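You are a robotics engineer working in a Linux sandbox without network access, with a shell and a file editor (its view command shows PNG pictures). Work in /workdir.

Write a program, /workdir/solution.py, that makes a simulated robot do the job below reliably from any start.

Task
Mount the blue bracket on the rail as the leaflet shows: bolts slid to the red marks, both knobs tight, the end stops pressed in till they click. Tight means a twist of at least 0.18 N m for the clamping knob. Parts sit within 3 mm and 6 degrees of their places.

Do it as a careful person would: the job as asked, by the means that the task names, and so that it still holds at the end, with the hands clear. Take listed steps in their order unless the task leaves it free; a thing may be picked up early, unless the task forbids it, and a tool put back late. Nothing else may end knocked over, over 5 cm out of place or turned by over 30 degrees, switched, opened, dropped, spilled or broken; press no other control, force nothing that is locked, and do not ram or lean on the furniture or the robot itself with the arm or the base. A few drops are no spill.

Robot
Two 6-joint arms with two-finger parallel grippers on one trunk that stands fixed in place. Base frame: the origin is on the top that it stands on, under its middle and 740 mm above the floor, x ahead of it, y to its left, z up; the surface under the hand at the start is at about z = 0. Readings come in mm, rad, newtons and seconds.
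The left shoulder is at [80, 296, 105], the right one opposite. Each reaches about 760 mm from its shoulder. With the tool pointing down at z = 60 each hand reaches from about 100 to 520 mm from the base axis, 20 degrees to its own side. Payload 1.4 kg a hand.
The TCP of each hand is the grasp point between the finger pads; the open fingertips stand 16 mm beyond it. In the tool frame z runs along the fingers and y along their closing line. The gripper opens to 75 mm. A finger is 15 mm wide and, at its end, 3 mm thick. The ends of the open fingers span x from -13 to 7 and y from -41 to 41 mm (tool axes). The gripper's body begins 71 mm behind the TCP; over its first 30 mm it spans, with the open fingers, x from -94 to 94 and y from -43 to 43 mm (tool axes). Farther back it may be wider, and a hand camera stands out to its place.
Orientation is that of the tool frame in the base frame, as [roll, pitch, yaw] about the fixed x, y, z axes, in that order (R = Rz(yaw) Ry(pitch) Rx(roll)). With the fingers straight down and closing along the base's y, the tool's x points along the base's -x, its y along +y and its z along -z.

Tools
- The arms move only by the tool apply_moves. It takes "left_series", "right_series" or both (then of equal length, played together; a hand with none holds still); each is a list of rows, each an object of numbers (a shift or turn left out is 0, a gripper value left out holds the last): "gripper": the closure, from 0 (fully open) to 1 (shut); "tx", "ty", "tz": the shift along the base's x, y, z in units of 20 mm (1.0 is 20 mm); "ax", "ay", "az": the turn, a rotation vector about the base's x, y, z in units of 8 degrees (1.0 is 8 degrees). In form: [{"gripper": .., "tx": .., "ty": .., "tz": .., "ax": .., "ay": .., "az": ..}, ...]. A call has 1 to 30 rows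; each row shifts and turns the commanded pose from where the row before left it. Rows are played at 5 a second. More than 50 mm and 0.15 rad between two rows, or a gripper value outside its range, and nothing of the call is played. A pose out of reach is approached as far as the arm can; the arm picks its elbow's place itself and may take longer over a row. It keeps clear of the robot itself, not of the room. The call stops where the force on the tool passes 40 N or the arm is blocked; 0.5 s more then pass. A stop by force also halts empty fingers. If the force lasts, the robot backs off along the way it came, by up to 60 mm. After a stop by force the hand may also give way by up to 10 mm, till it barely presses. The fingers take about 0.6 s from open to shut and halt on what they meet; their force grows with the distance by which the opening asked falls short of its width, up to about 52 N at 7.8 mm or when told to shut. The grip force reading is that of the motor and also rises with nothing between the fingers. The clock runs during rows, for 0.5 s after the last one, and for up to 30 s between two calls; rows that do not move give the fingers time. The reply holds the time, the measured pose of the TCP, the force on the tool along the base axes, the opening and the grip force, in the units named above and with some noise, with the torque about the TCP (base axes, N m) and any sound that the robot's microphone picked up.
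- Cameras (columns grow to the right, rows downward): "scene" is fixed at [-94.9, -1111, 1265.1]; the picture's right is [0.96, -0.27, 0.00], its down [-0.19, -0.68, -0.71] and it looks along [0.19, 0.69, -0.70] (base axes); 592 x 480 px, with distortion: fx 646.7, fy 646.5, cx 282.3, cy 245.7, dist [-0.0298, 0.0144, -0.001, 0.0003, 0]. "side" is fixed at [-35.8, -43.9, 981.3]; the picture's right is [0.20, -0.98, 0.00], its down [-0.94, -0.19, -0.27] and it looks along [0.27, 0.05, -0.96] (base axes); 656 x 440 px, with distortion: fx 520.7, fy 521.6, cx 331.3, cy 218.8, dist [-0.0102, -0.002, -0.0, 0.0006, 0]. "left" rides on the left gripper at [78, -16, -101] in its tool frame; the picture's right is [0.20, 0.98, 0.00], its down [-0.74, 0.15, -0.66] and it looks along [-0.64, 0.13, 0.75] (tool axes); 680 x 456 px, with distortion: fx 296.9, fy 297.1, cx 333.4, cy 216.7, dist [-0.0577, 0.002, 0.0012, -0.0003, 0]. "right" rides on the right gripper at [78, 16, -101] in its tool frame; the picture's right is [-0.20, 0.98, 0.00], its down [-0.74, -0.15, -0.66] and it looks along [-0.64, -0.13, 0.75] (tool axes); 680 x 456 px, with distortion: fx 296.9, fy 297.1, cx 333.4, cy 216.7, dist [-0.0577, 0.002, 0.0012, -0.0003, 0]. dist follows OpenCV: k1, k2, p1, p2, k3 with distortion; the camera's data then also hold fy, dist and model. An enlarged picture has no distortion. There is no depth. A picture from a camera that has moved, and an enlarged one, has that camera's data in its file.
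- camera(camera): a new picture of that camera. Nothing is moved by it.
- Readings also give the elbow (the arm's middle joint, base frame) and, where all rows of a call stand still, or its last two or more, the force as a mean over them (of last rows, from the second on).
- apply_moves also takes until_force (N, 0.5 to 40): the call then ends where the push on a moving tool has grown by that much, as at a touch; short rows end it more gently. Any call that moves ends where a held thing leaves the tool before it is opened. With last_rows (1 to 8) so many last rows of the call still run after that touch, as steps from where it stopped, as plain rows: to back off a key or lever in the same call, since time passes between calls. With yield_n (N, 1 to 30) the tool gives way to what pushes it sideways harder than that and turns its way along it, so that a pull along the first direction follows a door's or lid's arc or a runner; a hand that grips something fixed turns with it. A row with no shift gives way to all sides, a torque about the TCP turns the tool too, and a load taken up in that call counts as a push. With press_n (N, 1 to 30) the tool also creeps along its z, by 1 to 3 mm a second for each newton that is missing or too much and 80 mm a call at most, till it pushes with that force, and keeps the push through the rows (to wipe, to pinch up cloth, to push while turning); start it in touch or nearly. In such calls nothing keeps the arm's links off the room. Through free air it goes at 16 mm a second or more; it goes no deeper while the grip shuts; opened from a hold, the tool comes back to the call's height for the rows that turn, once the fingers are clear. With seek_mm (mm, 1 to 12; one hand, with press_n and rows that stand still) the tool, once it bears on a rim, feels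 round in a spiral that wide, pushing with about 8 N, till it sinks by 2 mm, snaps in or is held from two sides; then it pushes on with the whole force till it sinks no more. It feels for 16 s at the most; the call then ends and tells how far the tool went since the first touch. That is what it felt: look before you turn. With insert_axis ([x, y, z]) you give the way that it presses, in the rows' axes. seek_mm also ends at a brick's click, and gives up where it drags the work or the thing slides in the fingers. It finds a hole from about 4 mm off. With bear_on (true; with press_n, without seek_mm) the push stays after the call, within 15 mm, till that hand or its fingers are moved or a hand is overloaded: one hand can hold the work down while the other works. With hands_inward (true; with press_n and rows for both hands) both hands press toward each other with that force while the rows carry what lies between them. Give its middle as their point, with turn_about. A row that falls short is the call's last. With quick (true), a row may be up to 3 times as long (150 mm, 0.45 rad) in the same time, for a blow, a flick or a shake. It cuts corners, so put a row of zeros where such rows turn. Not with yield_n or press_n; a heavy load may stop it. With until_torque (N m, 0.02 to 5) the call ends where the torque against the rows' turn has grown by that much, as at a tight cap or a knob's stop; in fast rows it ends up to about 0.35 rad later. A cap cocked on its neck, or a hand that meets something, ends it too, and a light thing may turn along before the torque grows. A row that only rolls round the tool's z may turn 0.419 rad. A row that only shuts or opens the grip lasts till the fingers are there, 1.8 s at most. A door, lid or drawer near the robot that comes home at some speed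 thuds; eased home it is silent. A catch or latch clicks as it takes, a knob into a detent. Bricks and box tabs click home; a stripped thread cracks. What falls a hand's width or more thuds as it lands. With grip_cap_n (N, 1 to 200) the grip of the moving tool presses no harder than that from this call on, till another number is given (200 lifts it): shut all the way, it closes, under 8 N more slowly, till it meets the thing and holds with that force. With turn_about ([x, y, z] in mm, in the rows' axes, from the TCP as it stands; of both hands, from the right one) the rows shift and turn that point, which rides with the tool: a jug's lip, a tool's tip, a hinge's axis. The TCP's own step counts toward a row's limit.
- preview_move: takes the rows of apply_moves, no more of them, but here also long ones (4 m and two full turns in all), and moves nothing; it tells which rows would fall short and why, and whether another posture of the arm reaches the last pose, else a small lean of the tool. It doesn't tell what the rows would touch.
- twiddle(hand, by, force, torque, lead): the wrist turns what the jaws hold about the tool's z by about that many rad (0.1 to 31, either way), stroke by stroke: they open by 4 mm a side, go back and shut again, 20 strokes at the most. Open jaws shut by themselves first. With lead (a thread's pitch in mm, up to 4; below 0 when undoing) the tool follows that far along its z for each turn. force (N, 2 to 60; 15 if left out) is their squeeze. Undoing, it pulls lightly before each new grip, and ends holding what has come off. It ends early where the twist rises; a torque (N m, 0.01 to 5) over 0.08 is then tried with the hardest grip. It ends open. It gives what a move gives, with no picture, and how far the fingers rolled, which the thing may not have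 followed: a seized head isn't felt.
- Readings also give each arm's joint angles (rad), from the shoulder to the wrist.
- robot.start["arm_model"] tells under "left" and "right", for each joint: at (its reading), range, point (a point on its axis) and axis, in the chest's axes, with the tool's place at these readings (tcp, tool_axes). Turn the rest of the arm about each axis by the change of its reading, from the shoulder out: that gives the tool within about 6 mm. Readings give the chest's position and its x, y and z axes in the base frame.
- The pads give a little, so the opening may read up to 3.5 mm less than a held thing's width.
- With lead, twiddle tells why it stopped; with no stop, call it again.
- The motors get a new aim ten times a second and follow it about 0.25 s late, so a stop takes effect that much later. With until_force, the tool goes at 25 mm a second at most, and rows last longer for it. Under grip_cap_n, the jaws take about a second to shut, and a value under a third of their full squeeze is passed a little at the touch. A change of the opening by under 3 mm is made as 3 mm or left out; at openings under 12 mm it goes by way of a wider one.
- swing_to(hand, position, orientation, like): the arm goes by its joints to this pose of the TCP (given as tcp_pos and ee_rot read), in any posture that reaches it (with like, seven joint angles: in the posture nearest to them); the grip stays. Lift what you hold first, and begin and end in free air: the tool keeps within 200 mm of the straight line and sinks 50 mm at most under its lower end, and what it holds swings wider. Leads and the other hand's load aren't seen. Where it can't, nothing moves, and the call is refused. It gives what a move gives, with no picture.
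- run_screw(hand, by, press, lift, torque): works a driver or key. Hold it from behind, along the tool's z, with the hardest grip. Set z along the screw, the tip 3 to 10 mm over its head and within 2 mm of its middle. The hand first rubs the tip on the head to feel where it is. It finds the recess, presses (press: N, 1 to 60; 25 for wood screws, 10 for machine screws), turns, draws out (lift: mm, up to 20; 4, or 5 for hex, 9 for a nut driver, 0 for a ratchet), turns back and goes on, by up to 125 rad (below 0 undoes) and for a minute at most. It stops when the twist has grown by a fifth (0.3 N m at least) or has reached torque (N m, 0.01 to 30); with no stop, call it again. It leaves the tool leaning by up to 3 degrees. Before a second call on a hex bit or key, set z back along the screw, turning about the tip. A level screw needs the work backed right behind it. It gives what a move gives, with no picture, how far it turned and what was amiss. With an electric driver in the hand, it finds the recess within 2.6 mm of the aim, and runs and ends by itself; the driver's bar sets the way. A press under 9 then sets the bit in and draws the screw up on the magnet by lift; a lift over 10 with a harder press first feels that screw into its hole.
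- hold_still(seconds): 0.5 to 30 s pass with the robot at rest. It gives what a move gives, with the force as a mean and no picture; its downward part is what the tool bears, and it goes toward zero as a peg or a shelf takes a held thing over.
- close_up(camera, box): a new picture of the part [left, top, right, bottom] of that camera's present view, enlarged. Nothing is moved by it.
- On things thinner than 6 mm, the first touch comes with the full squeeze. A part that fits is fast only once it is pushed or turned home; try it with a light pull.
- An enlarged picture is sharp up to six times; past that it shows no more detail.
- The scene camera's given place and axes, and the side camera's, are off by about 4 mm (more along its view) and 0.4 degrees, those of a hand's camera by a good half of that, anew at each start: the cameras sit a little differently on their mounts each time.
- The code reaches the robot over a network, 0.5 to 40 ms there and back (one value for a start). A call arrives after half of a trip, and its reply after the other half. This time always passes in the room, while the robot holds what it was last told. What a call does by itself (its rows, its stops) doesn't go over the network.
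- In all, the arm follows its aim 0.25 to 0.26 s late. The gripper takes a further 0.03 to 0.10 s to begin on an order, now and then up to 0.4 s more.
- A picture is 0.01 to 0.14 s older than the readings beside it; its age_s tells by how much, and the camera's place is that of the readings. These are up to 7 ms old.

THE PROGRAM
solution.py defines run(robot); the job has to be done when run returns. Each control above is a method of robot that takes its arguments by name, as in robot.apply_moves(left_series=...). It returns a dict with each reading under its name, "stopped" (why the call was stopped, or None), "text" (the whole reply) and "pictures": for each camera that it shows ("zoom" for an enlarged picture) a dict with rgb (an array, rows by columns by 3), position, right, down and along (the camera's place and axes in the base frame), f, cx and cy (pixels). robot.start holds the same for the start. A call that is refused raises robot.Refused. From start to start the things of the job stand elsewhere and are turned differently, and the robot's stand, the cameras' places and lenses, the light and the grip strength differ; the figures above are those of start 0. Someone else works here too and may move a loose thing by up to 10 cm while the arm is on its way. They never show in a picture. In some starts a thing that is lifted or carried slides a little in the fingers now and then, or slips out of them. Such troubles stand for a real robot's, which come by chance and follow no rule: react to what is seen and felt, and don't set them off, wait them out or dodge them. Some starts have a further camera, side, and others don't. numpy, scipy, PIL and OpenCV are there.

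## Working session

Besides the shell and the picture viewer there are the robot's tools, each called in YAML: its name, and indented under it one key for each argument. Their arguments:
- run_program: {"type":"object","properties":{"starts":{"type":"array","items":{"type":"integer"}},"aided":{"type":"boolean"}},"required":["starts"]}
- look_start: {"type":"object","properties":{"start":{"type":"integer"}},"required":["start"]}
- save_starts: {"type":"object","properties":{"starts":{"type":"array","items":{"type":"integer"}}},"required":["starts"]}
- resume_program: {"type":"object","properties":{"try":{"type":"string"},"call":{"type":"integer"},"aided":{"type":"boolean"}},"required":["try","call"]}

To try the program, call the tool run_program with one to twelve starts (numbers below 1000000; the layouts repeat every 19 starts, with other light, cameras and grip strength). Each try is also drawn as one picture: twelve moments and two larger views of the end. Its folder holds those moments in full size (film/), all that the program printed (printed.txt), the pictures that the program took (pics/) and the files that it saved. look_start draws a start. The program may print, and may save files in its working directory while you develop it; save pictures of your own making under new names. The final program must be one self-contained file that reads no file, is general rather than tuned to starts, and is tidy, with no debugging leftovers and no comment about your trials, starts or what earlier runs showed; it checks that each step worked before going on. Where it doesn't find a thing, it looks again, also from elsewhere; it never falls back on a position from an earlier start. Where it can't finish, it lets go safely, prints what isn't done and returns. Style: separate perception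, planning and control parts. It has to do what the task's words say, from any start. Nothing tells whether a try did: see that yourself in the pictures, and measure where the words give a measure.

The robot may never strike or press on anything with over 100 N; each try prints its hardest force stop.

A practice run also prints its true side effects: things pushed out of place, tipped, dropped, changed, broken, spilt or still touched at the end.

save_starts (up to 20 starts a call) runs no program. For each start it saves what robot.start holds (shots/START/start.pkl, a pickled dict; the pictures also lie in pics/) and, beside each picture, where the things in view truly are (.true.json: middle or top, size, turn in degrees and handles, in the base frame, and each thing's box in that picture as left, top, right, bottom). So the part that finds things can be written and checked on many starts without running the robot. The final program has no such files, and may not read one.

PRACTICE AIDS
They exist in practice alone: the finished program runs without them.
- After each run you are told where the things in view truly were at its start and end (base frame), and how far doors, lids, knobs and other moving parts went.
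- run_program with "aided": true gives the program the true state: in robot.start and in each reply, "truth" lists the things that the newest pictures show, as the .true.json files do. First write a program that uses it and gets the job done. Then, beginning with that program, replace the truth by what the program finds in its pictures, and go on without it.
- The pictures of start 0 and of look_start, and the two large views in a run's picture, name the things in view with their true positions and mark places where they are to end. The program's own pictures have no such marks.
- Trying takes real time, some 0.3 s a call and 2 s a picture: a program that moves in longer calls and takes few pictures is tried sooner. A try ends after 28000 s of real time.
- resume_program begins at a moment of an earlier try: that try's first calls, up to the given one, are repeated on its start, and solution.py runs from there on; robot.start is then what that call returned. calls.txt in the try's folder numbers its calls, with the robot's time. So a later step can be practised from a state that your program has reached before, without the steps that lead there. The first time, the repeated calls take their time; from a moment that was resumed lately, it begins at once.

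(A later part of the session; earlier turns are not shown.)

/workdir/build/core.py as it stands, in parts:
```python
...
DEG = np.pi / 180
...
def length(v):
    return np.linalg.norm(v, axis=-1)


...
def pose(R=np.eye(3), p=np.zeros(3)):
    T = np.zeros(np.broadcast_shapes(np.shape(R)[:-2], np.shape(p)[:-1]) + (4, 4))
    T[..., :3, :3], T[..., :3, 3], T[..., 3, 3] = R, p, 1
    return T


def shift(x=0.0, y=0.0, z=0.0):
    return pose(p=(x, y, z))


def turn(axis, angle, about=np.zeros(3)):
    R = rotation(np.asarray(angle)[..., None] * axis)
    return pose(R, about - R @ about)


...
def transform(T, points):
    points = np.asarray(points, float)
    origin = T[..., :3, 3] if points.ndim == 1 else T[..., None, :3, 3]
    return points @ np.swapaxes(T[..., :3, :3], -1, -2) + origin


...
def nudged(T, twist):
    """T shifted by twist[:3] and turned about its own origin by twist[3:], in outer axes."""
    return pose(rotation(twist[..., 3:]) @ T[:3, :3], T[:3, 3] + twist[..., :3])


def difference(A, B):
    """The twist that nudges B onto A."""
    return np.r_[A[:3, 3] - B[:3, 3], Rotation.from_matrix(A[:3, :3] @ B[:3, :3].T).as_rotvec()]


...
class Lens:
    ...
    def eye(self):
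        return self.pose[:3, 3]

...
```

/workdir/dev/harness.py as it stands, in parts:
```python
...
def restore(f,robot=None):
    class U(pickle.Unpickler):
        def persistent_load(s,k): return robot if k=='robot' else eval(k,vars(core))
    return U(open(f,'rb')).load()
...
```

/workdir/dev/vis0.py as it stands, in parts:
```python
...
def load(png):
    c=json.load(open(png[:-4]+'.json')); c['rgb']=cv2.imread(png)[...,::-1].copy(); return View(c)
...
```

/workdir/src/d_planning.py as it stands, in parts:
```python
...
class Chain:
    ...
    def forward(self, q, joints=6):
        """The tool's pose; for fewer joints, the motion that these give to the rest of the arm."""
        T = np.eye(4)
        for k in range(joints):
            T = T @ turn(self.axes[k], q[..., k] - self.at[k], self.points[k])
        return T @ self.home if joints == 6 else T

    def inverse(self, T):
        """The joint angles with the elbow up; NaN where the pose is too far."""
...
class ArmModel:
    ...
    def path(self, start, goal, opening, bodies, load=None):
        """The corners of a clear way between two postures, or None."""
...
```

run_program:
  starts: [0,3,13]

```text
start 0: the program ran to its end; ended at 236 s after 141 calls; force stops 0; side effects: none; picture: runs/015_start0/film.png
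truly, at the start (base frame, mm): slotted rail middle [198.0, 47.0, 27.0], turned 179.0 degrees; angle bracket middle [297.0, -205.0, 35.0], turned -90.0 degrees; short slot bolt middle [326.0, 322.0, 28.0], turned 74.0 degrees; gold washer middle [226.0, 305.0, 23.0], turned -111.0 degrees; short slot bolt middle [286.0, 302.0, 28.0], turned -78.0 degrees; gold washer middle [201.0, 239.0, 23.0], turned -111.0 degrees; clamping knob middle [209.0, -149.0, 24.0], turned -54.0 degrees; end stop middle [237.0, -315.0, 24.0], turned -90.0 degrees; clamping knob middle [236.0, -262.0, 24.0], turned 109.0 degrees; end stop middle [297.0, -315.0, 24.0], turned -90.0 degrees; rail leaflet middle [540.0, 120.0, 133.0], turned -74.0 degrees; bracket board middle [265.0, -240.0, 10.0], turned -90.0 degrees; short bolt board middle [250.0, 285.0, 12.0], turned -111.0 degrees
truly, at the end (base frame, mm): slotted rail middle [198.0, 47.0, 27.0], turned 179.0 degrees; angle bracket middle [297.0, -205.0, 35.0], turned -90.0 degrees; short slot bolt middle [326.0, 322.0, 28.0], turned 74.0 degrees; gold washer middle [226.0, 305.0, 23.0], turned -111.0 degrees; short slot bolt middle [286.0, 302.0, 28.0], turned -78.0 degrees; gold washer middle [201.0, 239.0, 23.0], turned -111.0 degrees; clamping knob middle [209.0, -149.0, 24.0], turned -54.0 degrees; end stop middle [237.0, -315.0, 24.0], turned -90.0 degrees; clamping knob middle [236.0, -262.0, 24.0], turned 109.0 degrees; end stop middle [297.0, -315.0, 24.0], turned -90.0 degrees; short bolt board middle [250.0, 285.0, 12.0], turned -111.0 degrees; bracket board middle [265.0, -240.0, 10.0], turned -90.0 degrees; rail leaflet middle [540.0, 120.0, 133.0], turned -74.0 degrees

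start 3: the program ran to its end; ended at 237 s after 141 calls; force stops 0; side effects: none; picture: runs/015_start3/film.png
truly, at the start (base frame, mm): slotted rail middle [203.0, -20.0, 27.0], turned -11.0 degrees; angle bracket middle [309.0, -262.0, 35.0], turned 70.0 degrees; short slot bolt middle [221.0, 319.0, 28.0], turned 136.0 degrees; gold washer middle [250.0, 263.0, 23.0], turned -86.0 degrees; short slot bolt middle [270.0, 327.0, 28.0], turned 173.0 degrees; gold washer middle [256.0, 193.0, 23.0], turned -86.0 degrees; clamping knob middle [214.0, -203.0, 24.0], turned 82.0 degrees; end stop middle [237.0, -365.0, 24.0], turned -90.0 degrees; clamping knob middle [225.0, -289.0, 24.0], turned -90.0 degrees; end stop middle [297.0, -365.0, 24.0], turned -90.0 degrees; short bolt board middle [281.0, 256.0, 12.0], turned -86.0 degrees; bracket board middle [265.0, -290.0, 10.0], turned -90.0 degrees; rail leaflet middle [484.0, 14.0, 133.0], turned -95.0 degrees
truly, at the end (base frame, mm): slotted rail middle [203.0, -20.0, 27.0], turned -11.0 degrees; angle bracket middle [309.0, -262.0, 35.0], turned 70.0 degrees; short slot bolt middle [221.0, 319.0, 28.0], turned 136.0 degrees; gold washer middle [250.0, 263.0, 23.0], turned -86.0 degrees; short slot bolt middle [270.0, 327.0, 28.0], turned 173.0 degrees; gold washer middle [256.0, 193.0, 23.0], turned -86.0 degrees; clamping knob middle [214.0, -203.0, 24.0], turned 82.0 degrees; end stop middle [237.0, -365.0, 24.0], turned -90.0 degrees; clamping knob middle [225.0, -289.0, 24.0], turned -90.0 degrees; end stop middle [297.0, -365.0, 24.0], turned -90.0 degrees; bracket board middle [265.0, -290.0, 10.0], turned -90.0 degrees; rail leaflet middle [484.0, 14.0, 133.0],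 turned -95.0 degrees; short bolt board middle [281.0, 256.0, 12.0], turned -86.0 degrees

start 13: the program ran to its end; ended at 228 s after 139 calls; force stops 0; side effects: none; picture: runs/015_start13/film.png
truly, at the start (base frame, mm): slotted rail middle [236.0, 40.0, 27.0], turned -4.0 degrees; angle bracket middle [325.0, -260.0, 35.0], turned 139.0 degrees; short slot bolt middle [326.0, 254.0, 28.0], turned 96.0 degrees; gold washer middle [238.0, 246.0, 23.0], turned -87.0 degrees; short slot bolt middle [223.0, 111.0, 6.0], turned -90.0 degrees; gold washer middle [242.0, 176.0, 23.0], turned -87.0 degrees; clamping knob middle [184.0, -192.0, 15.0], turned -90.0 degrees; end stop middle [237.0, -365.0, 24.0], turned -90.0 degrees; clamping knob middle [225.0, -289.0, 24.0], turned -90.0 degrees; end stop middle [297.0, -365.0, 24.0], turned -90.0 degrees; bracket board middle [265.0, -290.0, 10.0], turned -90.0 degrees; short bolt board middle [269.0, 238.0, 12.0], turned -87.0 degrees; rail leaflet middle [532.0, -20.0, 133.0], turned -99.0 degrees
truly, at the end (base frame, mm): slotted rail middle [236.0, 40.0, 27.0], turned -4.0 degrees; angle bracket middle [325.0, -260.0, 35.0], turned 139.0 degrees; short slot bolt middle [326.0, 254.0, 28.0], turned 96.0 degrees; gold washer middle [238.0, 246.0, 23.0], turned -87.0 degrees; short slot bolt middle [223.0, 111.0, 6.0], turned -90.0 degrees; gold washer middle [242.0, 176.0, 23.0], turned -87.0 degrees; clamping knob middle [184.0, -192.0, 15.0], turned -90.0 degrees; end stop middle [237.0, -365.0, 24.0], turned -90.0 degrees; clamping knob middle [225.0, -289.0, 24.0], turned -90.0 degrees; end stop middle [297.0, -365.0, 24.0], turned -90.0 degrees; bracket board middle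 [265.0, -290.0, 10.0], turned -90.0 degrees; short bolt board middle [269.0, 238.0, 12.0], turned -87.0 degrees; rail leaflet middle [532.0, -20.0, 133.0], turned -99.0 degrees
```

```bash
cd /workdir; for d in runs/015*; do echo $d; grep -v "sight RAIL" $d/dev.log | cut -c1-200 | head -20; grep "sight RAIL" $d/dev.log | awk '{printf "%s ",$8}'; echo; done
```

```text
runs/015_start0
[1 0s/1]     fit FINGERS pic 1 sup 0.32 col 0.00 strain 7.3 score 0.29 [403.2 217.1 143.7] tilt 179.4 0.1s
[8 14s/11]     fit FINGERS pic 8 sup 0.33 col 0.00 strain 2.2 score 0.32 [ 417.7 -296.   135.6] tilt 178.9 0.1s
[16 32s/24]     locate RAIL pic 16 sup 0.63 col 0.86 strain 0.1 score 0.97 [201.4  47.3  27.4] tilt 1.1 0.8s
[16 32s/25] 254 candidates
[81 143s/134]     locate RAIL pic 81 sup 0.48 col 0.78 strain 0.9 score 0.79 [200.6  31.6  13.9] tilt 2.9 0.6s
[81 143s/134] 278 candidates
[83 146s/138]     locate RAIL pic 83 sup 0.47 col 0.36 strain 1.0 score 0.61 [202.8  40.7  14. ] tilt 2.9 0.5s
[99 168s/162]     locate RAIL pic 99 sup 0.65 col 0.65 strain 0.7 score 0.91 [207.7  24.5  25.5] tilt 4.6 0.6s
[101 171s/165]     locate RAIL pic 101 sup 0.65 col 0.73 strain 1.0 score 0.94 [216.6  23.9  21.4] tilt 5.0 0.5s
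[103 175s/170]     locate RAIL pic 103 sup 0.55 col 0.71 strain 0.9 score 0.83 [227.9  26.   17.4] tilt 4.4 0.4s
[111 187s/182]     locate RAIL pic 111 sup 0.49 col 0.65 strain 0.7 score 0.74 [223.6  26.6  26.1] tilt 4.1 0.5s
[113 191s/186]     locate RAIL pic 113 sup 0.57 col 0.77 strain 0.5 score 0.88 [211.7  29.4  27.3] tilt 3.7 0.6s
[123 207s/203]     locate RAIL pic 123 sup 0.54 col 0.71 strain 0.6 score 0.82 [217.7  29.4  26.6] tilt 4.2 0.5s
[125 210s/206]     locate RAIL pic 125 sup 0.58 col 0.74 strain 0.6 score 0.88 [225.3  26.4  20.7] tilt 4.0 0.4s
[133 223s/219]     locate RAIL pic 133 sup 0.62 col 0.75 strain 1.4 score 0.91 [227.4  26.1  15.2] tilt 4.4 0.4s
[141 236s/232]     locate RAIL pic 141 sup 0.64 col 0.80 strain 1.1 score 0.96 [218.4  31.2  34. ] tilt 5.3 0.4s
0.62 0.63 0.68 0.63 0.53 0.67 0.61 0.69 0.63 0.70 0.74 0.63 0.63 0.60 0.59 0.60 0.64 0.63 0.67 0.63 0.59 0.71 0.67 0.63 0.71 0.67 0.70 0.63 0.62 0.62 0.46 0.50 0.56 0.50 0.54 0.55 0.60 0.66 0.19 0.48 0.33 0.55 0.55 0.55 0.29 0.50 0.56 0.55 0.56 0.60 0.38 0.39 0.52 0.55 0.60 0.39 0.58 0.71 0.52 0.50 
runs/015_start13
[1 0s/1]     fit FINGERS pic 1 sup 0.26 col 0.00 strain 4.6 score 0.24 [414.  293.3 127.3] tilt 179.3 0.1s
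[8 14s/11]     fit FINGERS pic 8 sup 0.20 col 0.00 strain 8.7 score 0.16 [ 412.4 -293.1  139.6] tilt 179.1 0.1s
[16 32s/24]     locate RAIL pic 16 sup 0.57 col 0.87 strain 0.3 score 0.92 [241.5  36.4  28.2] tilt 2.6 0.8s
[16 32s/24] 251 candidates
[28 50s/41]     locate RAIL pic 28 sup 0.49 col 0.82 strain 0.2 score 0.81 [243.6  40.7  24.4] tilt 2.3 0.6s
[40 70s/61]     locate RAIL pic 40 sup 0.34 col 0.46 strain 1.1 score 0.52 [241.   17.6  27. ] tilt 5.1 0.5s
[42 74s/64]     locate RAIL pic 42 sup 0.50 col 0.73 strain 0.3 score 0.79 [235.   25.4  32.1] tilt 1.4 0.5s
[44 76s/68]     locate RAIL pic 44 sup 0.50 col 0.79 strain 0.1 score 0.81 [238.   29.7  29.8] tilt 1.3 0.6s
[52 88s/82]     locate RAIL pic 52 sup 0.51 col 0.61 strain 0.8 score 0.75 [237.6  27.   34.3] tilt 2.3 0.5s
[58 97s/91]     locate RAIL pic 58 sup 0.53 col 0.75 strain 0.4 score 0.83 [229.9  26.6  34.2] tilt 1.5 0.5s
[70 114s/110]     locate RAIL pic 70 sup 0.50 col 0.77 strain 0.1 score 0.80 [236.5  32.3  29.3] tilt 1.5 0.6s
[79 140s/133]     locate RAIL pic 79 sup 0.65 col 0.78 strain 0.2 score 0.96 [235.9  41.5  31.7] tilt 1.3 0.6s
[79 140s/133] 231 candidates
0.62 0.58 0.67 0.60 0.62 0.49 0.53 0.66 0.69 0.58 0.51 0.13 0.43 0.50 0.53 0.55 0.50 0.16 0.55 0.56 0.23 0.55 0.61 0.53 0.53 0.52 0.50 0.62 0.54 0.59 0.67 0.65 0.68 0.64 0.56 0.68 0.69 0.62 0.67 0.66 0.65 0.65 0.63 0.59 0.62 0.62 0.62 0.57 0.64 0.67 0.59 0.75 0.62 0.65 0.60 0.61 0.68 0.62 0.68 0.62 
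runs/015_start3
[1 0s/1]     fit FINGERS pic 1 sup 0.33 col 0.00 strain 4.4 score 0.30 [415.7 292.9 133.9] tilt 179.5 0.1s
[8 14s/11]     fit FINGERS pic 8 sup 0.35 col 0.00 strain 5.9 score 0.32 [ 417.9 -299.3  135. ] tilt 179.2 0.1s
[16 32s/25]     locate RAIL pic 16 sup 0.54 col 0.73 strain 0.4 score 0.82 [207.8 -28.2  35.4] tilt 1.9 0.8s
[16 32s/25] 229 candidates
[30 52s/44]     locate RAIL pic 30 sup 0.45 col 0.73 strain 0.6 score 0.74 [202.6 -28.3  29.8] tilt 2.2 0.7s
[32 56s/48]     locate RAIL pic 32 sup 0.44 col 0.70 strain 0.4 score 0.72 [201.1 -27.7  31.8] tilt 1.3 0.7s
[52 87s/81]     locate RAIL pic 52 sup 0.58 col 0.69 strain 1.1 score 0.85 [190.4 -36.6  37.6] tilt 4.2 0.5s
[56 92s/87]     locate RAIL pic 56 sup 0.57 col 0.77 strain 1.5 score 0.87 [192.3 -32.7  31.5] tilt 4.0 0.6s
[60 98s/94]     locate RAIL pic 60 sup 0.34 col 0.22 strain 6.2 score 0.39 [189.7 -46.1  31.3] tilt 13.6 0.5s
[62 102s/98]     locate RAIL pic 62 sup 0.47 col 0.67 strain 1.2 score 0.74 [191.3 -38.3  33.5] tilt 4.8 0.5s
[70 116s/114]     locate RAIL pic 70 sup 0.48 col 0.59 strain 1.0 score 0.71 [199.7 -32.7  36.2] tilt 2.5 0.5s
[75 128s/125]     locate RAIL pic 75 sup 0.49 col 0.71 strain 1.8 score 0.76 [198.4 -38.4  40.8] tilt 4.4 0.4s
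[80 142s/137]     locate RAIL pic 80 sup 0.64 col 0.74 strain 0.4 score 0.93 [200.3 -23.8  26. ] tilt 3.5 0.7s
[80 142s/137] 261 candidates
[136 225s/221]     locate RAIL pic 136 sup 0.66 col 0.67 strain 0.2 score 0.93 [215.7 -34.6  23.2] tilt 1.0 0.4s
0.50 0.62 0.61 0.63 0.56 0.63 0.45 0.44 0.52 0.52 0.52 0.61 0.50 0.52 0.65 0.57 0.56 0.43 0.51 0.39 0.59 0.36 0.37 0.59 0.60 0.55 0.47 0.55 0.32 0.58 0.63 0.66 0.58 0.61 0.67 0.65 0.61 0.65 0.63 0.65 0.59 0.59 0.62 0.59 0.62 0.69 0.58 0.55 0.57 0.61 0.59 0.58 0.72 0.60 0.65 0.65 0.64 0.48 0.68 0.63 
```

```bash
cd /workdir; cat > dev/c3.py <<'E'
import sys; sys.path.insert(0,'/workdir/dev')
from show import *
TR={0:(198,47,179),3:(203,-20,-11),13:(236,40,-4)}
def grav(ch,q):
    # lever arms of link masses about joints 2..5 (N m)
    e=transform(ch.forward(q,2),ch.points[2]); h=transform(ch.forward(q,3),ch.points[3]); sh=transform(ch.forward(q,1),ch.points[1]); T=ch.forward(q); g=transform(T,(-35,0,-110))
    ax=ch.forward(q,1)[:,:3,:3]@ch.axes[1]; w=transform(ch.forward(q,4),ch.points[4]); ax5=ch.forward(q,4)[:,:3,:3]@ch.axes[4]
    t=lambda p,o,m,a=ax:(np.cross(p-o,-Z*m*9.81e-3)*a).sum(1)
    return np.c_[0*q[:,0],t(e,sh,1.3)+t(h,sh,1.)+t(g,sh,1.1),t(h,e,1.)+t(g,e,1.1),t(g,h,1.1),t(g,w,1.,ax5),0*q[:,0]]
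for st in TR:
  d=f'/workdir/runs/015_start{st}'; S=restore(d+'/state.pkl'); D=pickle.load(open(d+'/cal.pkl','rb')); rail=shift(*TR[st][:2])@turn(Z,TR[st][2]*DEG)
  for a in S.arms:
    rows=[x for x in D if x[0]==a.side and x[4]>0.43]; q=np.array([x[1] for x in rows]); seen=np.array([x[3] for x in rows]); G=grav(a.chain,q); G-=G.mean(0); qc=q-q.mean(0)
    print('start',st,a.side,len(q))
    for name,on in(('shift',(1,0,0,0)),('tilt',(1,1,0,0)),('+grav',(1,1,1,0)),('sh+grav',(1,0,1,0)),('+gain',(1,1,1,1))):
        pr=np.r_[[.05]*6,[2]*3,[.005]*3,[20]*3,[.03*on[1]+1e-7]*2,[.01*on[2]+1e-7]*6,[.02*on[3]+1e-7]*6]
        def model(x):
            B=nudged(pose(p=a.base),np.r_[x[12:17],0])@pose(p=-a.base); qq=q+x[:6]+G*x[17:23]+qc*x[23:29]
            return B,qq,rail@inverse(nudged(np.eye(4),x[6:12])@a.mount@seen)
        def f(u):
            B,qq,tools=model(u*pr); return np.r_[((a.chain.inverse(inverse(B)@tools)-qq)/0.003).ravel(),u]
        s=least_squares(f,np.zeros(29),loss='soft_l1',f_scale=2); x=s.x*pr; B,qq,tools=model(x)
        e=np.array([difference(A,C) for A,C in zip(tools,B@a.chain.forward(qq))])
        print('  %-7s'%name,'rms',3*np.sqrt((s.fun[:-29].reshape(-1,6)**2).mean(0)),'tcp %.1f'%np.median(length(e[:,:3])),'off',np.round(x[:6]*1000).astype(int),'mount',x[6:9],x[9:12]*1000,'base',x[12:15],x[15:17]*1000,x[18:22]*1000 if on[2] else '',x[23:]*1000 if on[3] else '')
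E
python dev/c3.py
```

```text
start 0 left 30
  shift   rms [5.  4.9 6.5 4.4 4.2 4.4] tcp 1.7 off [ -6   4  -9  21 -15 -42] mount [ 1.3  0.1 -1.2] [-4.4  8.2  0.3] base [ 1.  -0.2 -5.8] [ 0. -0.]  
  tilt    rms [4.4 4.6 5.  4.3 4.1 3.9] tcp 1.1 off [ -5   6  -6  18 -25 -39] mount [ 1.3  0.3 -0.9] [-3.7  7.7  0.3] base [ 4.4  0.9 -5.1] [  2.1 -11.5]  
  +grav   rms [4.6 4.4 4.9 4.1 4.  3.9] tcp 0.9 off [ -4   9   4  13 -26 -38] mount [ 1.4  0.3 -0.6] [-3.6  8.   0.3] base [ 5.5 -0.5 -3.2] [ -4.3 -15.7] [ 0.8 -2.   9.2 14.7] 
  sh+grav rms [5.  4.9 6.6 4.4 4.2 4.4] tcp 1.7 off [ -6   3  -6  18 -15 -42] mount [ 1.3  0.1 -1.2] [-4.4  8.1  0.3] base [ 1.  -0.3 -5.2] [ 0. -0.] [ 0.3  1.5  2.9 -1.2] 
  +gain   rms [4.6 4.1 4.8 3.7 4.  3.9] tcp 0.7 off [ -4   9   2  14 -26 -38] mount [ 1.4  0.2 -0.6] [-3.4  7.8  0.3] base [ 5.5 -0.3 -3.7] [ -4.  -15.6] [ 3.8 -3.   5.8 12.5] [ -1.3 -24.1   2.   -8.5  -0.9   0. ]
start 0 right 30
  shift   rms [ 6.1 11.5 27.6 31.2 11.5  4.5] tcp 2.4 off [ -4  15   3 -77 -20  38] mount [ 0.3 -0.2  3.2] [3.1 6.3 0.4] base [-19.4  -4.7  10.4] [-0. -0.]  
  tilt    rms [ 5.4 12.  26.6 30.6 10.2  4.2] tcp 1.6 off [ -6   2  -2 -78 -31  40] mount [ 1.  -0.1  1.8] [2.1 9.1 0.4] base [-17.9  -8.2   9.5] [-20.5  -4.2]  
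  +grav   rms [ 5.2 11.6 25.4 30.5  9.7  4.4] tcp 1.2 off [ -5  13   0 -79 -31  41] mount [ 1.4 -0.3  3.8] [ 2.1 11.1  0.5] base [-16.9  -7.6  11.5] [-9.5 -9.8] [ 0.8 13.9  8.3 29.7] 
  sh+grav rms [ 6.  11.1 26.3 30.9  9.5  4.6] tcp 2.1 off [ -4  17   1 -79 -19  39] mount [ 1.3 -0.2  3.8] [ 3.  10.7  0.4] base [-19.6  -5.6  11.4] [-0. -0.] [ 0.7 14.3  9.2 34.2] 
  +gain   rms [ 5.3 11.3 25.7 31.1  9.5  3.9] tcp 0.9 off [ -5  14  -5 -77 -31  41] mount [ 1.1 -0.4  3.9] [ 2.7 10.3  0.5] base [-17.3  -8.8  11.1] [-12.3  -9.1] [-0.8  8.3 12.1 32.3] [-2.8 12.5  8.9 15.3  4.4  1.9]
start 3 left 29
  shift   rms [7.4 5.2 8.5 6.6 5.5 6.4] tcp 2.6 off [ 11  12  11  24  24 -20] mount [ 1.3  0.2 -1.6] [-1.5  6.   0.2] base [ 6.8  0.  -0.6] [ 0. -0.]  
  tilt    rms [4.7 4.1 6.5 6.3 5.2 4.4] tcp 1.4 off [  7  10  10  26  -4 -21] mount [ 1.2  0.5 -1.5] [-1.4  5.7  0.1] base [13.7  3.  -0.7] [ 13.4 -25.4]  
  +grav   rms [4.6 4.1 6.5 5.7 5.1 4.2] tcp 1.2 off [  7  14  14  25  -4 -20] mount [ 1.5  0.5 -0.6] [-1.4  6.5  0.1] base [14.2  2.   0.3] [  7.4 -28. ] [ 0.8  3.   8.9 10.9] 
  sh+grav rms [7.4 5.2 8.4 6.2 5.4 6.3] tcp 2.6 off [ 11  13  10  24  24 -20] mount [ 1.5  0.2 -1.2] [-1.6  7.   0.1] base [6.7 0.2 0. ] [ 0. -0.] [0.4 6.5 4.7 6.9] 
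  +gain   rms [4.7 4.  6.4 5.5 5.1 4.1] tcp 1.2 off [  7  15  11  26  -4 -20] mount [ 1.2  0.6 -0.6] [-1.6  5.9  0. ] base [14.1  2.3 -0.1] [  7.5 -27.9] [-1.2  2.4 11.9  6.1] [-2.2 15.1  1.4  9.8 -2.6  1. ]
start 3 right 30
  shift   rms [8.6 6.5 8.5 6.8 8.9 7.2] tcp 2.7 off [  4  11  10 -47  19 -33] mount [0.6 0.1 2.2] [ 1.7  5.4 -0.3] base [-12.2   1.5   6.7] [-0. -0.]  
  tilt    rms [5.3 6.3 6.6 6.2 6.8 6.1] tcp 1.3 off [  2   4   6 -48   1 -31] mount [ 1.1 -0.1  1.4] [ 1.9  7.5 -0.3] base [-8.3 -2.6  6.2] [-19.2 -13.6]  
  +grav   rms [5.8 5.9 5.6 5.3 6.5 6.3] tcp 1.1 off [  2  10  11 -51   0 -30] mount [ 1.2 -0.2  3.2] [ 1.4  8.5 -0.2] base [-7.8 -1.9  8.6] [-11.9 -17.8] [ 1.2 11.3  8.  19.7] 
  sh+grav rms [8.6 6.3 7.7 5.  7.8 7.4] tcp 2.5 off [  3  13   7 -48  19 -33] mount [1.5 0.1 3.3] [ 1.8  9.3 -0.3] base [-12.7   0.6   7.8] [-0. -0.] [ 0.8 15.2  6.9 26.9] 
  +gain   rms [5.7 5.7 5.4 4.6 6.5 6.5] tcp 0.9 off [  2   9   6 -49   0 -30] mount [ 1.2 -0.3  3.4] [ 1.6  8.6 -0.2] base [-8.2 -3.1  8.2] [-15.6 -16.7] [-3.3  7.4 10.5 32.1] [-0.7 35.3  7.9 12.1 11.4  1.2]
start 13 left 29
  shift   rms [7.3 6.5 7.2 6.6 7.7 6.6] tcp 1.8 off [ -1  -3  16  12 -12  29] mount [1.1 0.2 0.5] [-1.6  3.6 -0.3] base [5.4 2.1 2.5] [ 0. -0.]  
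  tilt    rms [7.  6.2 6.7 5.7 7.2 6.1] tcp 1.4 off [ -2 -12  14   8 -18  30] mount [ 1.6  0.4 -1.3] [-2.3  5.9 -0.4] base [5.4 5.4 1.9] [16.2  3. ]  
  +grav   rms [7.1 6.2 6.4 5.3 7.  6.2] tcp 1.5 off [ -2 -10  15   7 -17  30] mount [ 1.6  0.5 -0.8] [-2.6  5.8 -0.4] base [5.4 5.3 2.5] [14.5  2.2] [0.1 6.8 6.8 1.2] 
  sh+grav rms [7.4 6.4 6.7 5.3 7.  6.6] tcp 1.4 off [ -1  -3  19   8 -12  29] mount [1.6 0.5 0.6] [-2.4  5.9 -0.4] base [5.3 2.2 3.5] [ 0. -0.] [ 0.5  6.6 11.9 20.8] 
  +gain   rms [6.9 6.2 6.1 4.5 7.  6.2] tcp 1.3 off [ -2 -14  18   5 -18  29] mount [ 1.6  0.5 -1.7] [-2.4  6.8 -0.4] base [5.3 5.5 2.3] [17.8  3.9] [-1.2  9.  15.3 23.9] [-2.8  8.7 -5.8 16.4 16.9  1.2]
start 13 right 30
  shift   rms [6.4 5.4 7.6 6.6 6.8 4.8] tcp 2.4 off [ -3   8  15  -1 -12  11] mount [-5.6 -1.1  7.7] [-4.1 -0.   0.4] base [-0.4 -2.7  5.3] [-0. -0.]  
  tilt    rms [4.  4.9 6.5 6.  5.8 3.8] tcp 1.3 off [ -6  -2  13  -2 -31  13] mount [-5.  -1.2  5.7] [-4.5  1.7  0.4] base [ 3.5 -6.8  4.1] [-21.9 -11.7]  
  +grav   rms [4.1 4.8 6.2 5.4 5.5 3.9] tcp 1.0 off [ -6   6  11  -1 -31  13] mount [-4.8 -1.3  7.5] [-4.4  2.5  0.4] base [ 3.6 -6.4  5.3] [-14.6 -15.2] [ 0.8 12.1  3.2 15.2] 
  sh+grav rms [6.4 5.3 7.1 5.5 5.8 4.9] tcp 2.5 off [ -3  11  10   0 -12  11] mount [-5.  -1.2  8.5] [-3.9  2.4  0.4] base [-0.8 -3.5  5.8] [-0. -0.] [ 0.9 13.9  3.9 22.4] 
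  +gain   rms [4.4 4.5 5.8 5.  5.1 3.5] tcp 0.9 off [ -6   4   7   1 -32  13] mount [-5.2 -1.4  6.8] [-4.   2.5  0.5] base [ 3.4 -7.2  4.1] [-18.3 -14.3] [ 0.4 11.7  9.  35.9] [-4.4  1.1 -1.3 11.2 14.4  2.5]
```

```bash
cd /workdir; cat > dev/c4.py <<'E'
import sys; sys.path.insert(0,'/workdir/dev')
from show import *
TR={0:(198,47,179),3:(203,-20,-11),13:(236,40,-4)}
for st in TR:
  d=f'/workdir/runs/015_start{st}'; S=restore(d+'/state.pkl'); D=pickle.load(open(d+'/cal.pkl','rb')); rail=shift(*TR[st][:2])@turn(Z,TR[st][2]*DEG)
  for a in S.arms:
    rows=[x for x in D if x[0]==a.side and x[4]>0.47]; q=np.array([x[1] for x in rows]); seen=np.array([x[3] for x in rows]); dist=length(transform(seen,(0,0,40)))
    print('start',st,a.side,len(q))
    for name,on in(('shift',(0,0)),('tilt',(1,0)),('scale',(0,1)),('both',(1,1))):
        pr=np.r_[[.05]*6,[2]*3,[.005]*3,[20]*3,[.03*on[0]+1e-7]*2,.02*on[1]+1e-7,3*on[1]+1e-7,.01]
        def model(x):
            B=nudged(pose(p=a.base),np.r_[x[12:17],0])@pose(p=-a.base); qq=q+x[:6]
            s2=seen.copy(); s2[:,:3,3]+=transform(seen,(0,0,40))*x[17]
            return B,qq,rail@turn(Z,x[19])@inverse(nudged(np.eye(4),x[6:12])@a.mount@s2)
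        def f(u):
            B,qq,tools=model(u*pr); P=B@a.chain.forward(qq)
            # error of the rail's pose as the camera sees it
            x=u*pr; R=rail@turn(Z,x[19]); e=np.array([difference(t@inverse(A)@R@shift(z=40),R@shift(z=40)) for A,t in zip(tools,P)])
            return np.r_[(e/np.repeat([1,.005],3)).ravel(),u]
        s=least_squares(f,np.zeros(20),loss='soft_l1',f_scale=2); x=s.x*pr; B,qq,tools=model(x)
        q0=a.chain.at; e0=difference(B@a.chain.forward(q0+x[:6]),a.chain.forward(q0))
        print('  %-6s'%name,'med',np.median(abs(s.fun[:-20].reshape(-1,6)),0)*np.repeat([1,5],3)*1.48,'off',np.round(x[:6]*1000).astype(int),'mount',x[6:9],x[9:12]*1000,'base',x[12:15],x[15:17]*1000,'sc %.1f'%(x[17]*1000),'at start',e0[:3])
E
python dev/c4.py
```

```text
start 0 left 30
  shift  med [0.6 1.1 1.5 4.7 6.9 2.7] off [-17   0   0  15 -21 -53] mount [ 1.1 -0.7 -1.5] [-4.3  7.4  0.7] base [ 0.4 -1.5 -4.5] [ 0. -0.] sc -0.0 at start [-2.5  3.6 -3.8]
  tilt   med [0.4 0.5 0.7 3.2 3.  2. ] off [ -8   5   2  12 -29 -42] mount [ 1.1  0.2 -1.3] [-4.3  6.8  0.3] base [ 4.7  0.8 -3.8] [  3.1 -14.4] sc -0.0 at start [-0.5  0.9 -0.8]
  scale  med [0.6 1.  1.6 4.8 6.6 2.7] off [-17  -2   5  12 -21 -53] mount [ 0.5 -0.6 -1. ] [-4.3  7.3  0.6] base [ 0.7 -2.2 -4.4] [ 0. -0.] sc -6.0 at start [-2.7  3.1 -4.1]
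  both   med [0.5 0.5 0.7 3.2 2.9 1.9] off [ -8   5   5  10 -29 -42] mount [ 0.9  0.2 -1. ] [-4.3  6.7  0.3] base [ 4.8  0.5 -3.7] [  3.  -14.3] sc -2.8 at start [-0.6  0.7 -0.9]
start 0 right 30
  shift  med [0.9 0.8 0.8 6.9 7.5 3. ] off [-14  13  -8 -65 -29  26] mount [ 1.   0.7 -2.4] [4.8 4.3 0.1] base [-19.5  -2.4   1.8] [-0. -0.] sc -0.0 at start [-1.7 -1.2 -3.3]
  tilt   med [0.8 0.7 0.6 6.7 2.8 3. ] off [ -6   3  -6 -68 -36  38] mount [ 1.  -0.1 -1.9] [3.4 5.7 0.4] base [-15.2  -6.2   3.6] [-17.7  -9.2] sc -0.0 at start [1.5 1.7 4.8]
  scale  med [0.9 0.7 0.8 6.8 7.2 3. ] off [-14  10  -1 -69 -29  26] mount [ 0.2  0.6 -1.2] [4.9 4.2 0.1] base [-19.1  -1.6   2.1] [-0. -0.] sc -7.9 at start [-2.  -0.4 -3.5]
  both   med [0.9 0.6 0.6 6.7 2.8 3.1] off [ -7   0  -1 -70 -36  38] mount [ 0.4 -0.2 -1. ] [3.5 5.7 0.4] base [-15.   -5.5   3.9] [-17.8  -8.8] sc -5.8 at start [1.2 2.2 4.6]
start 3 left 27
  shift  med [1.  1.2 2.  5.6 5.8 3.4] off [ -4   9  -4  42  16 -36] mount [ 1.1 -0.6 -3.3] [-3.4  6.1  0.5] base [ 4.8 -2.6 -6.7] [ 0. -0.] sc -0.0 at start [-4.3  3.1 -6.8]
  tilt   med [1.1 0.7 0.6 4.3 3.4 2.5] off [  6  11  -1  38   2 -21] mount [ 1.3  0.4 -3. ] [-2.8  4.7  0.1] base [12.1  1.4 -5.1] [  9.3 -19.8] sc -0.0 at start [ 0.9 -0.4 -0. ]
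  scale  med [1.  1.1 1.5 5.7 5.6 3.4] off [ -4   7   1  40  16 -36] mount [ 0.5 -0.5 -2.4] [-3.4  6.1  0.5] base [ 4.9 -3.2 -6.6] [ 0. -0.] sc -6.3 at start [-4.6  2.6 -7.1]
  both   med [1.1 0.7 0.6 4.3 3.4 2.5] off [  6  10   2  37   2 -21] mount [ 1.   0.5 -2.5] [-2.8  4.7  0.1] base [12.1  1.1 -5. ] [  9.4 -19.6] sc -3.5 at start [ 0.7 -0.7 -0.2]
start 3 right 30
  shift  med [1.  1.2 1.5 8.3 6.  4.6] off [-10   7  -6 -29   9 -48] mount [ 1.   1.  -2.7] [ 2.7  2.8 -0.7] base [-12.6   4.1  -2.9] [-0. -0.] sc 0.0 at start [-4.2 -2.9 -5.3]
  tilt   med [0.9 0.7 0.7 4.9 3.5 2.7] off [  1   6  -2 -34   2 -32] mount [ 0.8 -0.1 -1.6] [ 2.1  3.9 -0.3] base [-7.7 -0.   0. ] [-13. -14.] sc -0.0 at start [-0.6  0.4  1.9]
  scale  med [0.9 1.2 1.6 8.3 5.9 4.6] off [-10   6  -4 -30   9 -48] mount [ 0.7  0.9 -2.3] [ 2.7  2.8 -0.7] base [-12.5   4.4  -2.9] [-0. -0.] sc -2.8 at start [-4.3 -2.6 -5.4]
  both   med [0.9 0.7 0.7 5.  3.5 2.7] off [  1   5  -1 -35   2 -32] mount [ 0.7 -0.1 -1.5] [ 2.1  3.9 -0.3] base [-7.6  0.1  0. ] [-13. -14.] sc -0.8 at start [-0.6  0.5  1.9]
start 13 left 29
  shift  med [0.6 0.7 0.9 6.7 4.2 3.4] off [ -9  -2  -1  28 -16  22] mount [ 0.9  0.  -2.1] [-3.8  2.3 -0.2] base [ 4.8  1.2 -4.4] [ 0. -0.] sc -0.0 at start [-1.7  0.5 -2.3]
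  tilt   med [0.7 0.5 0.7 6.1 3.1 3.7] off [ -3  -7  -3  29 -20  30] mount [ 0.9  0.5 -1.7] [-3.5  3.2 -0.4] base [ 6.9  3.9 -3.9] [10.8 -3. ] sc 0.0 at start [ 0.2 -1.   1.4]
  scale  med [0.8 0.6 0.8 6.7 4.1 3.4] off [ -9  -3   3  26 -16  22] mount [ 0.5  0.1 -1.6] [-3.7  2.2 -0.2] base [ 4.9  0.8 -4.2] [ 0. -0.] sc -4.0 at start [-1.8  0.1 -2.5]
  both   med [0.8 0.5 0.7 6.1 3.1 3.6] off [ -3  -8  -2  28 -20  29] mount [ 0.7  0.5 -1.5] [-3.5  3.2 -0.4] base [ 6.9  3.7 -3.8] [10.8 -2.8] sc -1.7 at start [ 0.1 -1.1  1.3]
start 13 right 30
  shift  med [0.8 0.8 1.  7.  5.1 3.3] off [-20   8  -3  17 -21  -6] mount [-5.  -0.3  3. ] [-1.1 -1.6  0. ] base [-2.7  0.5 -4.2] [-0. -0.] sc -0.0 at start [-6.  -2.9 -5. ]
  tilt   med [1.  0.6 0.6 5.9 2.5 2.2] off [ -9   1  -2  16 -30   9] mount [-5.1 -1.3  3.5] [-2.4 -1.   0.4] base [ 3.  -4.  -2.5] [-15.4 -11.7] sc 0.0 at start [-1.7  0.2  2.2]
  scale  med [0.8 0.8 1.  7.  5.1 3.3] off [-20   7  -2  17 -21  -6] mount [-5.  -0.4  3. ] [-1.1 -1.6  0. ] base [-2.7  0.5 -4.1] [-0. -0.] sc -0.5 at start [-6.  -2.8 -5.1]
  both   med [1.  0.6 0.7 5.9 2.5 2.2] off [ -9   2  -3  16 -30   9] mount [-5.1 -1.3  3.5] [-2.4 -1.   0.4] base [ 3.  -4.1 -2.5] [-15.4 -11.7] sc 0.5 at start [-1.6  0.1  2.2]
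```

```bash
cd /workdir; python dev/show.py 014 tmp/a.png 54 55 64 70 71 83 84 94 107 108 109 110
```

```text
[54, 55, 64, 70, 71, 83, 84, 94, 107, 108, 109, 110]
```

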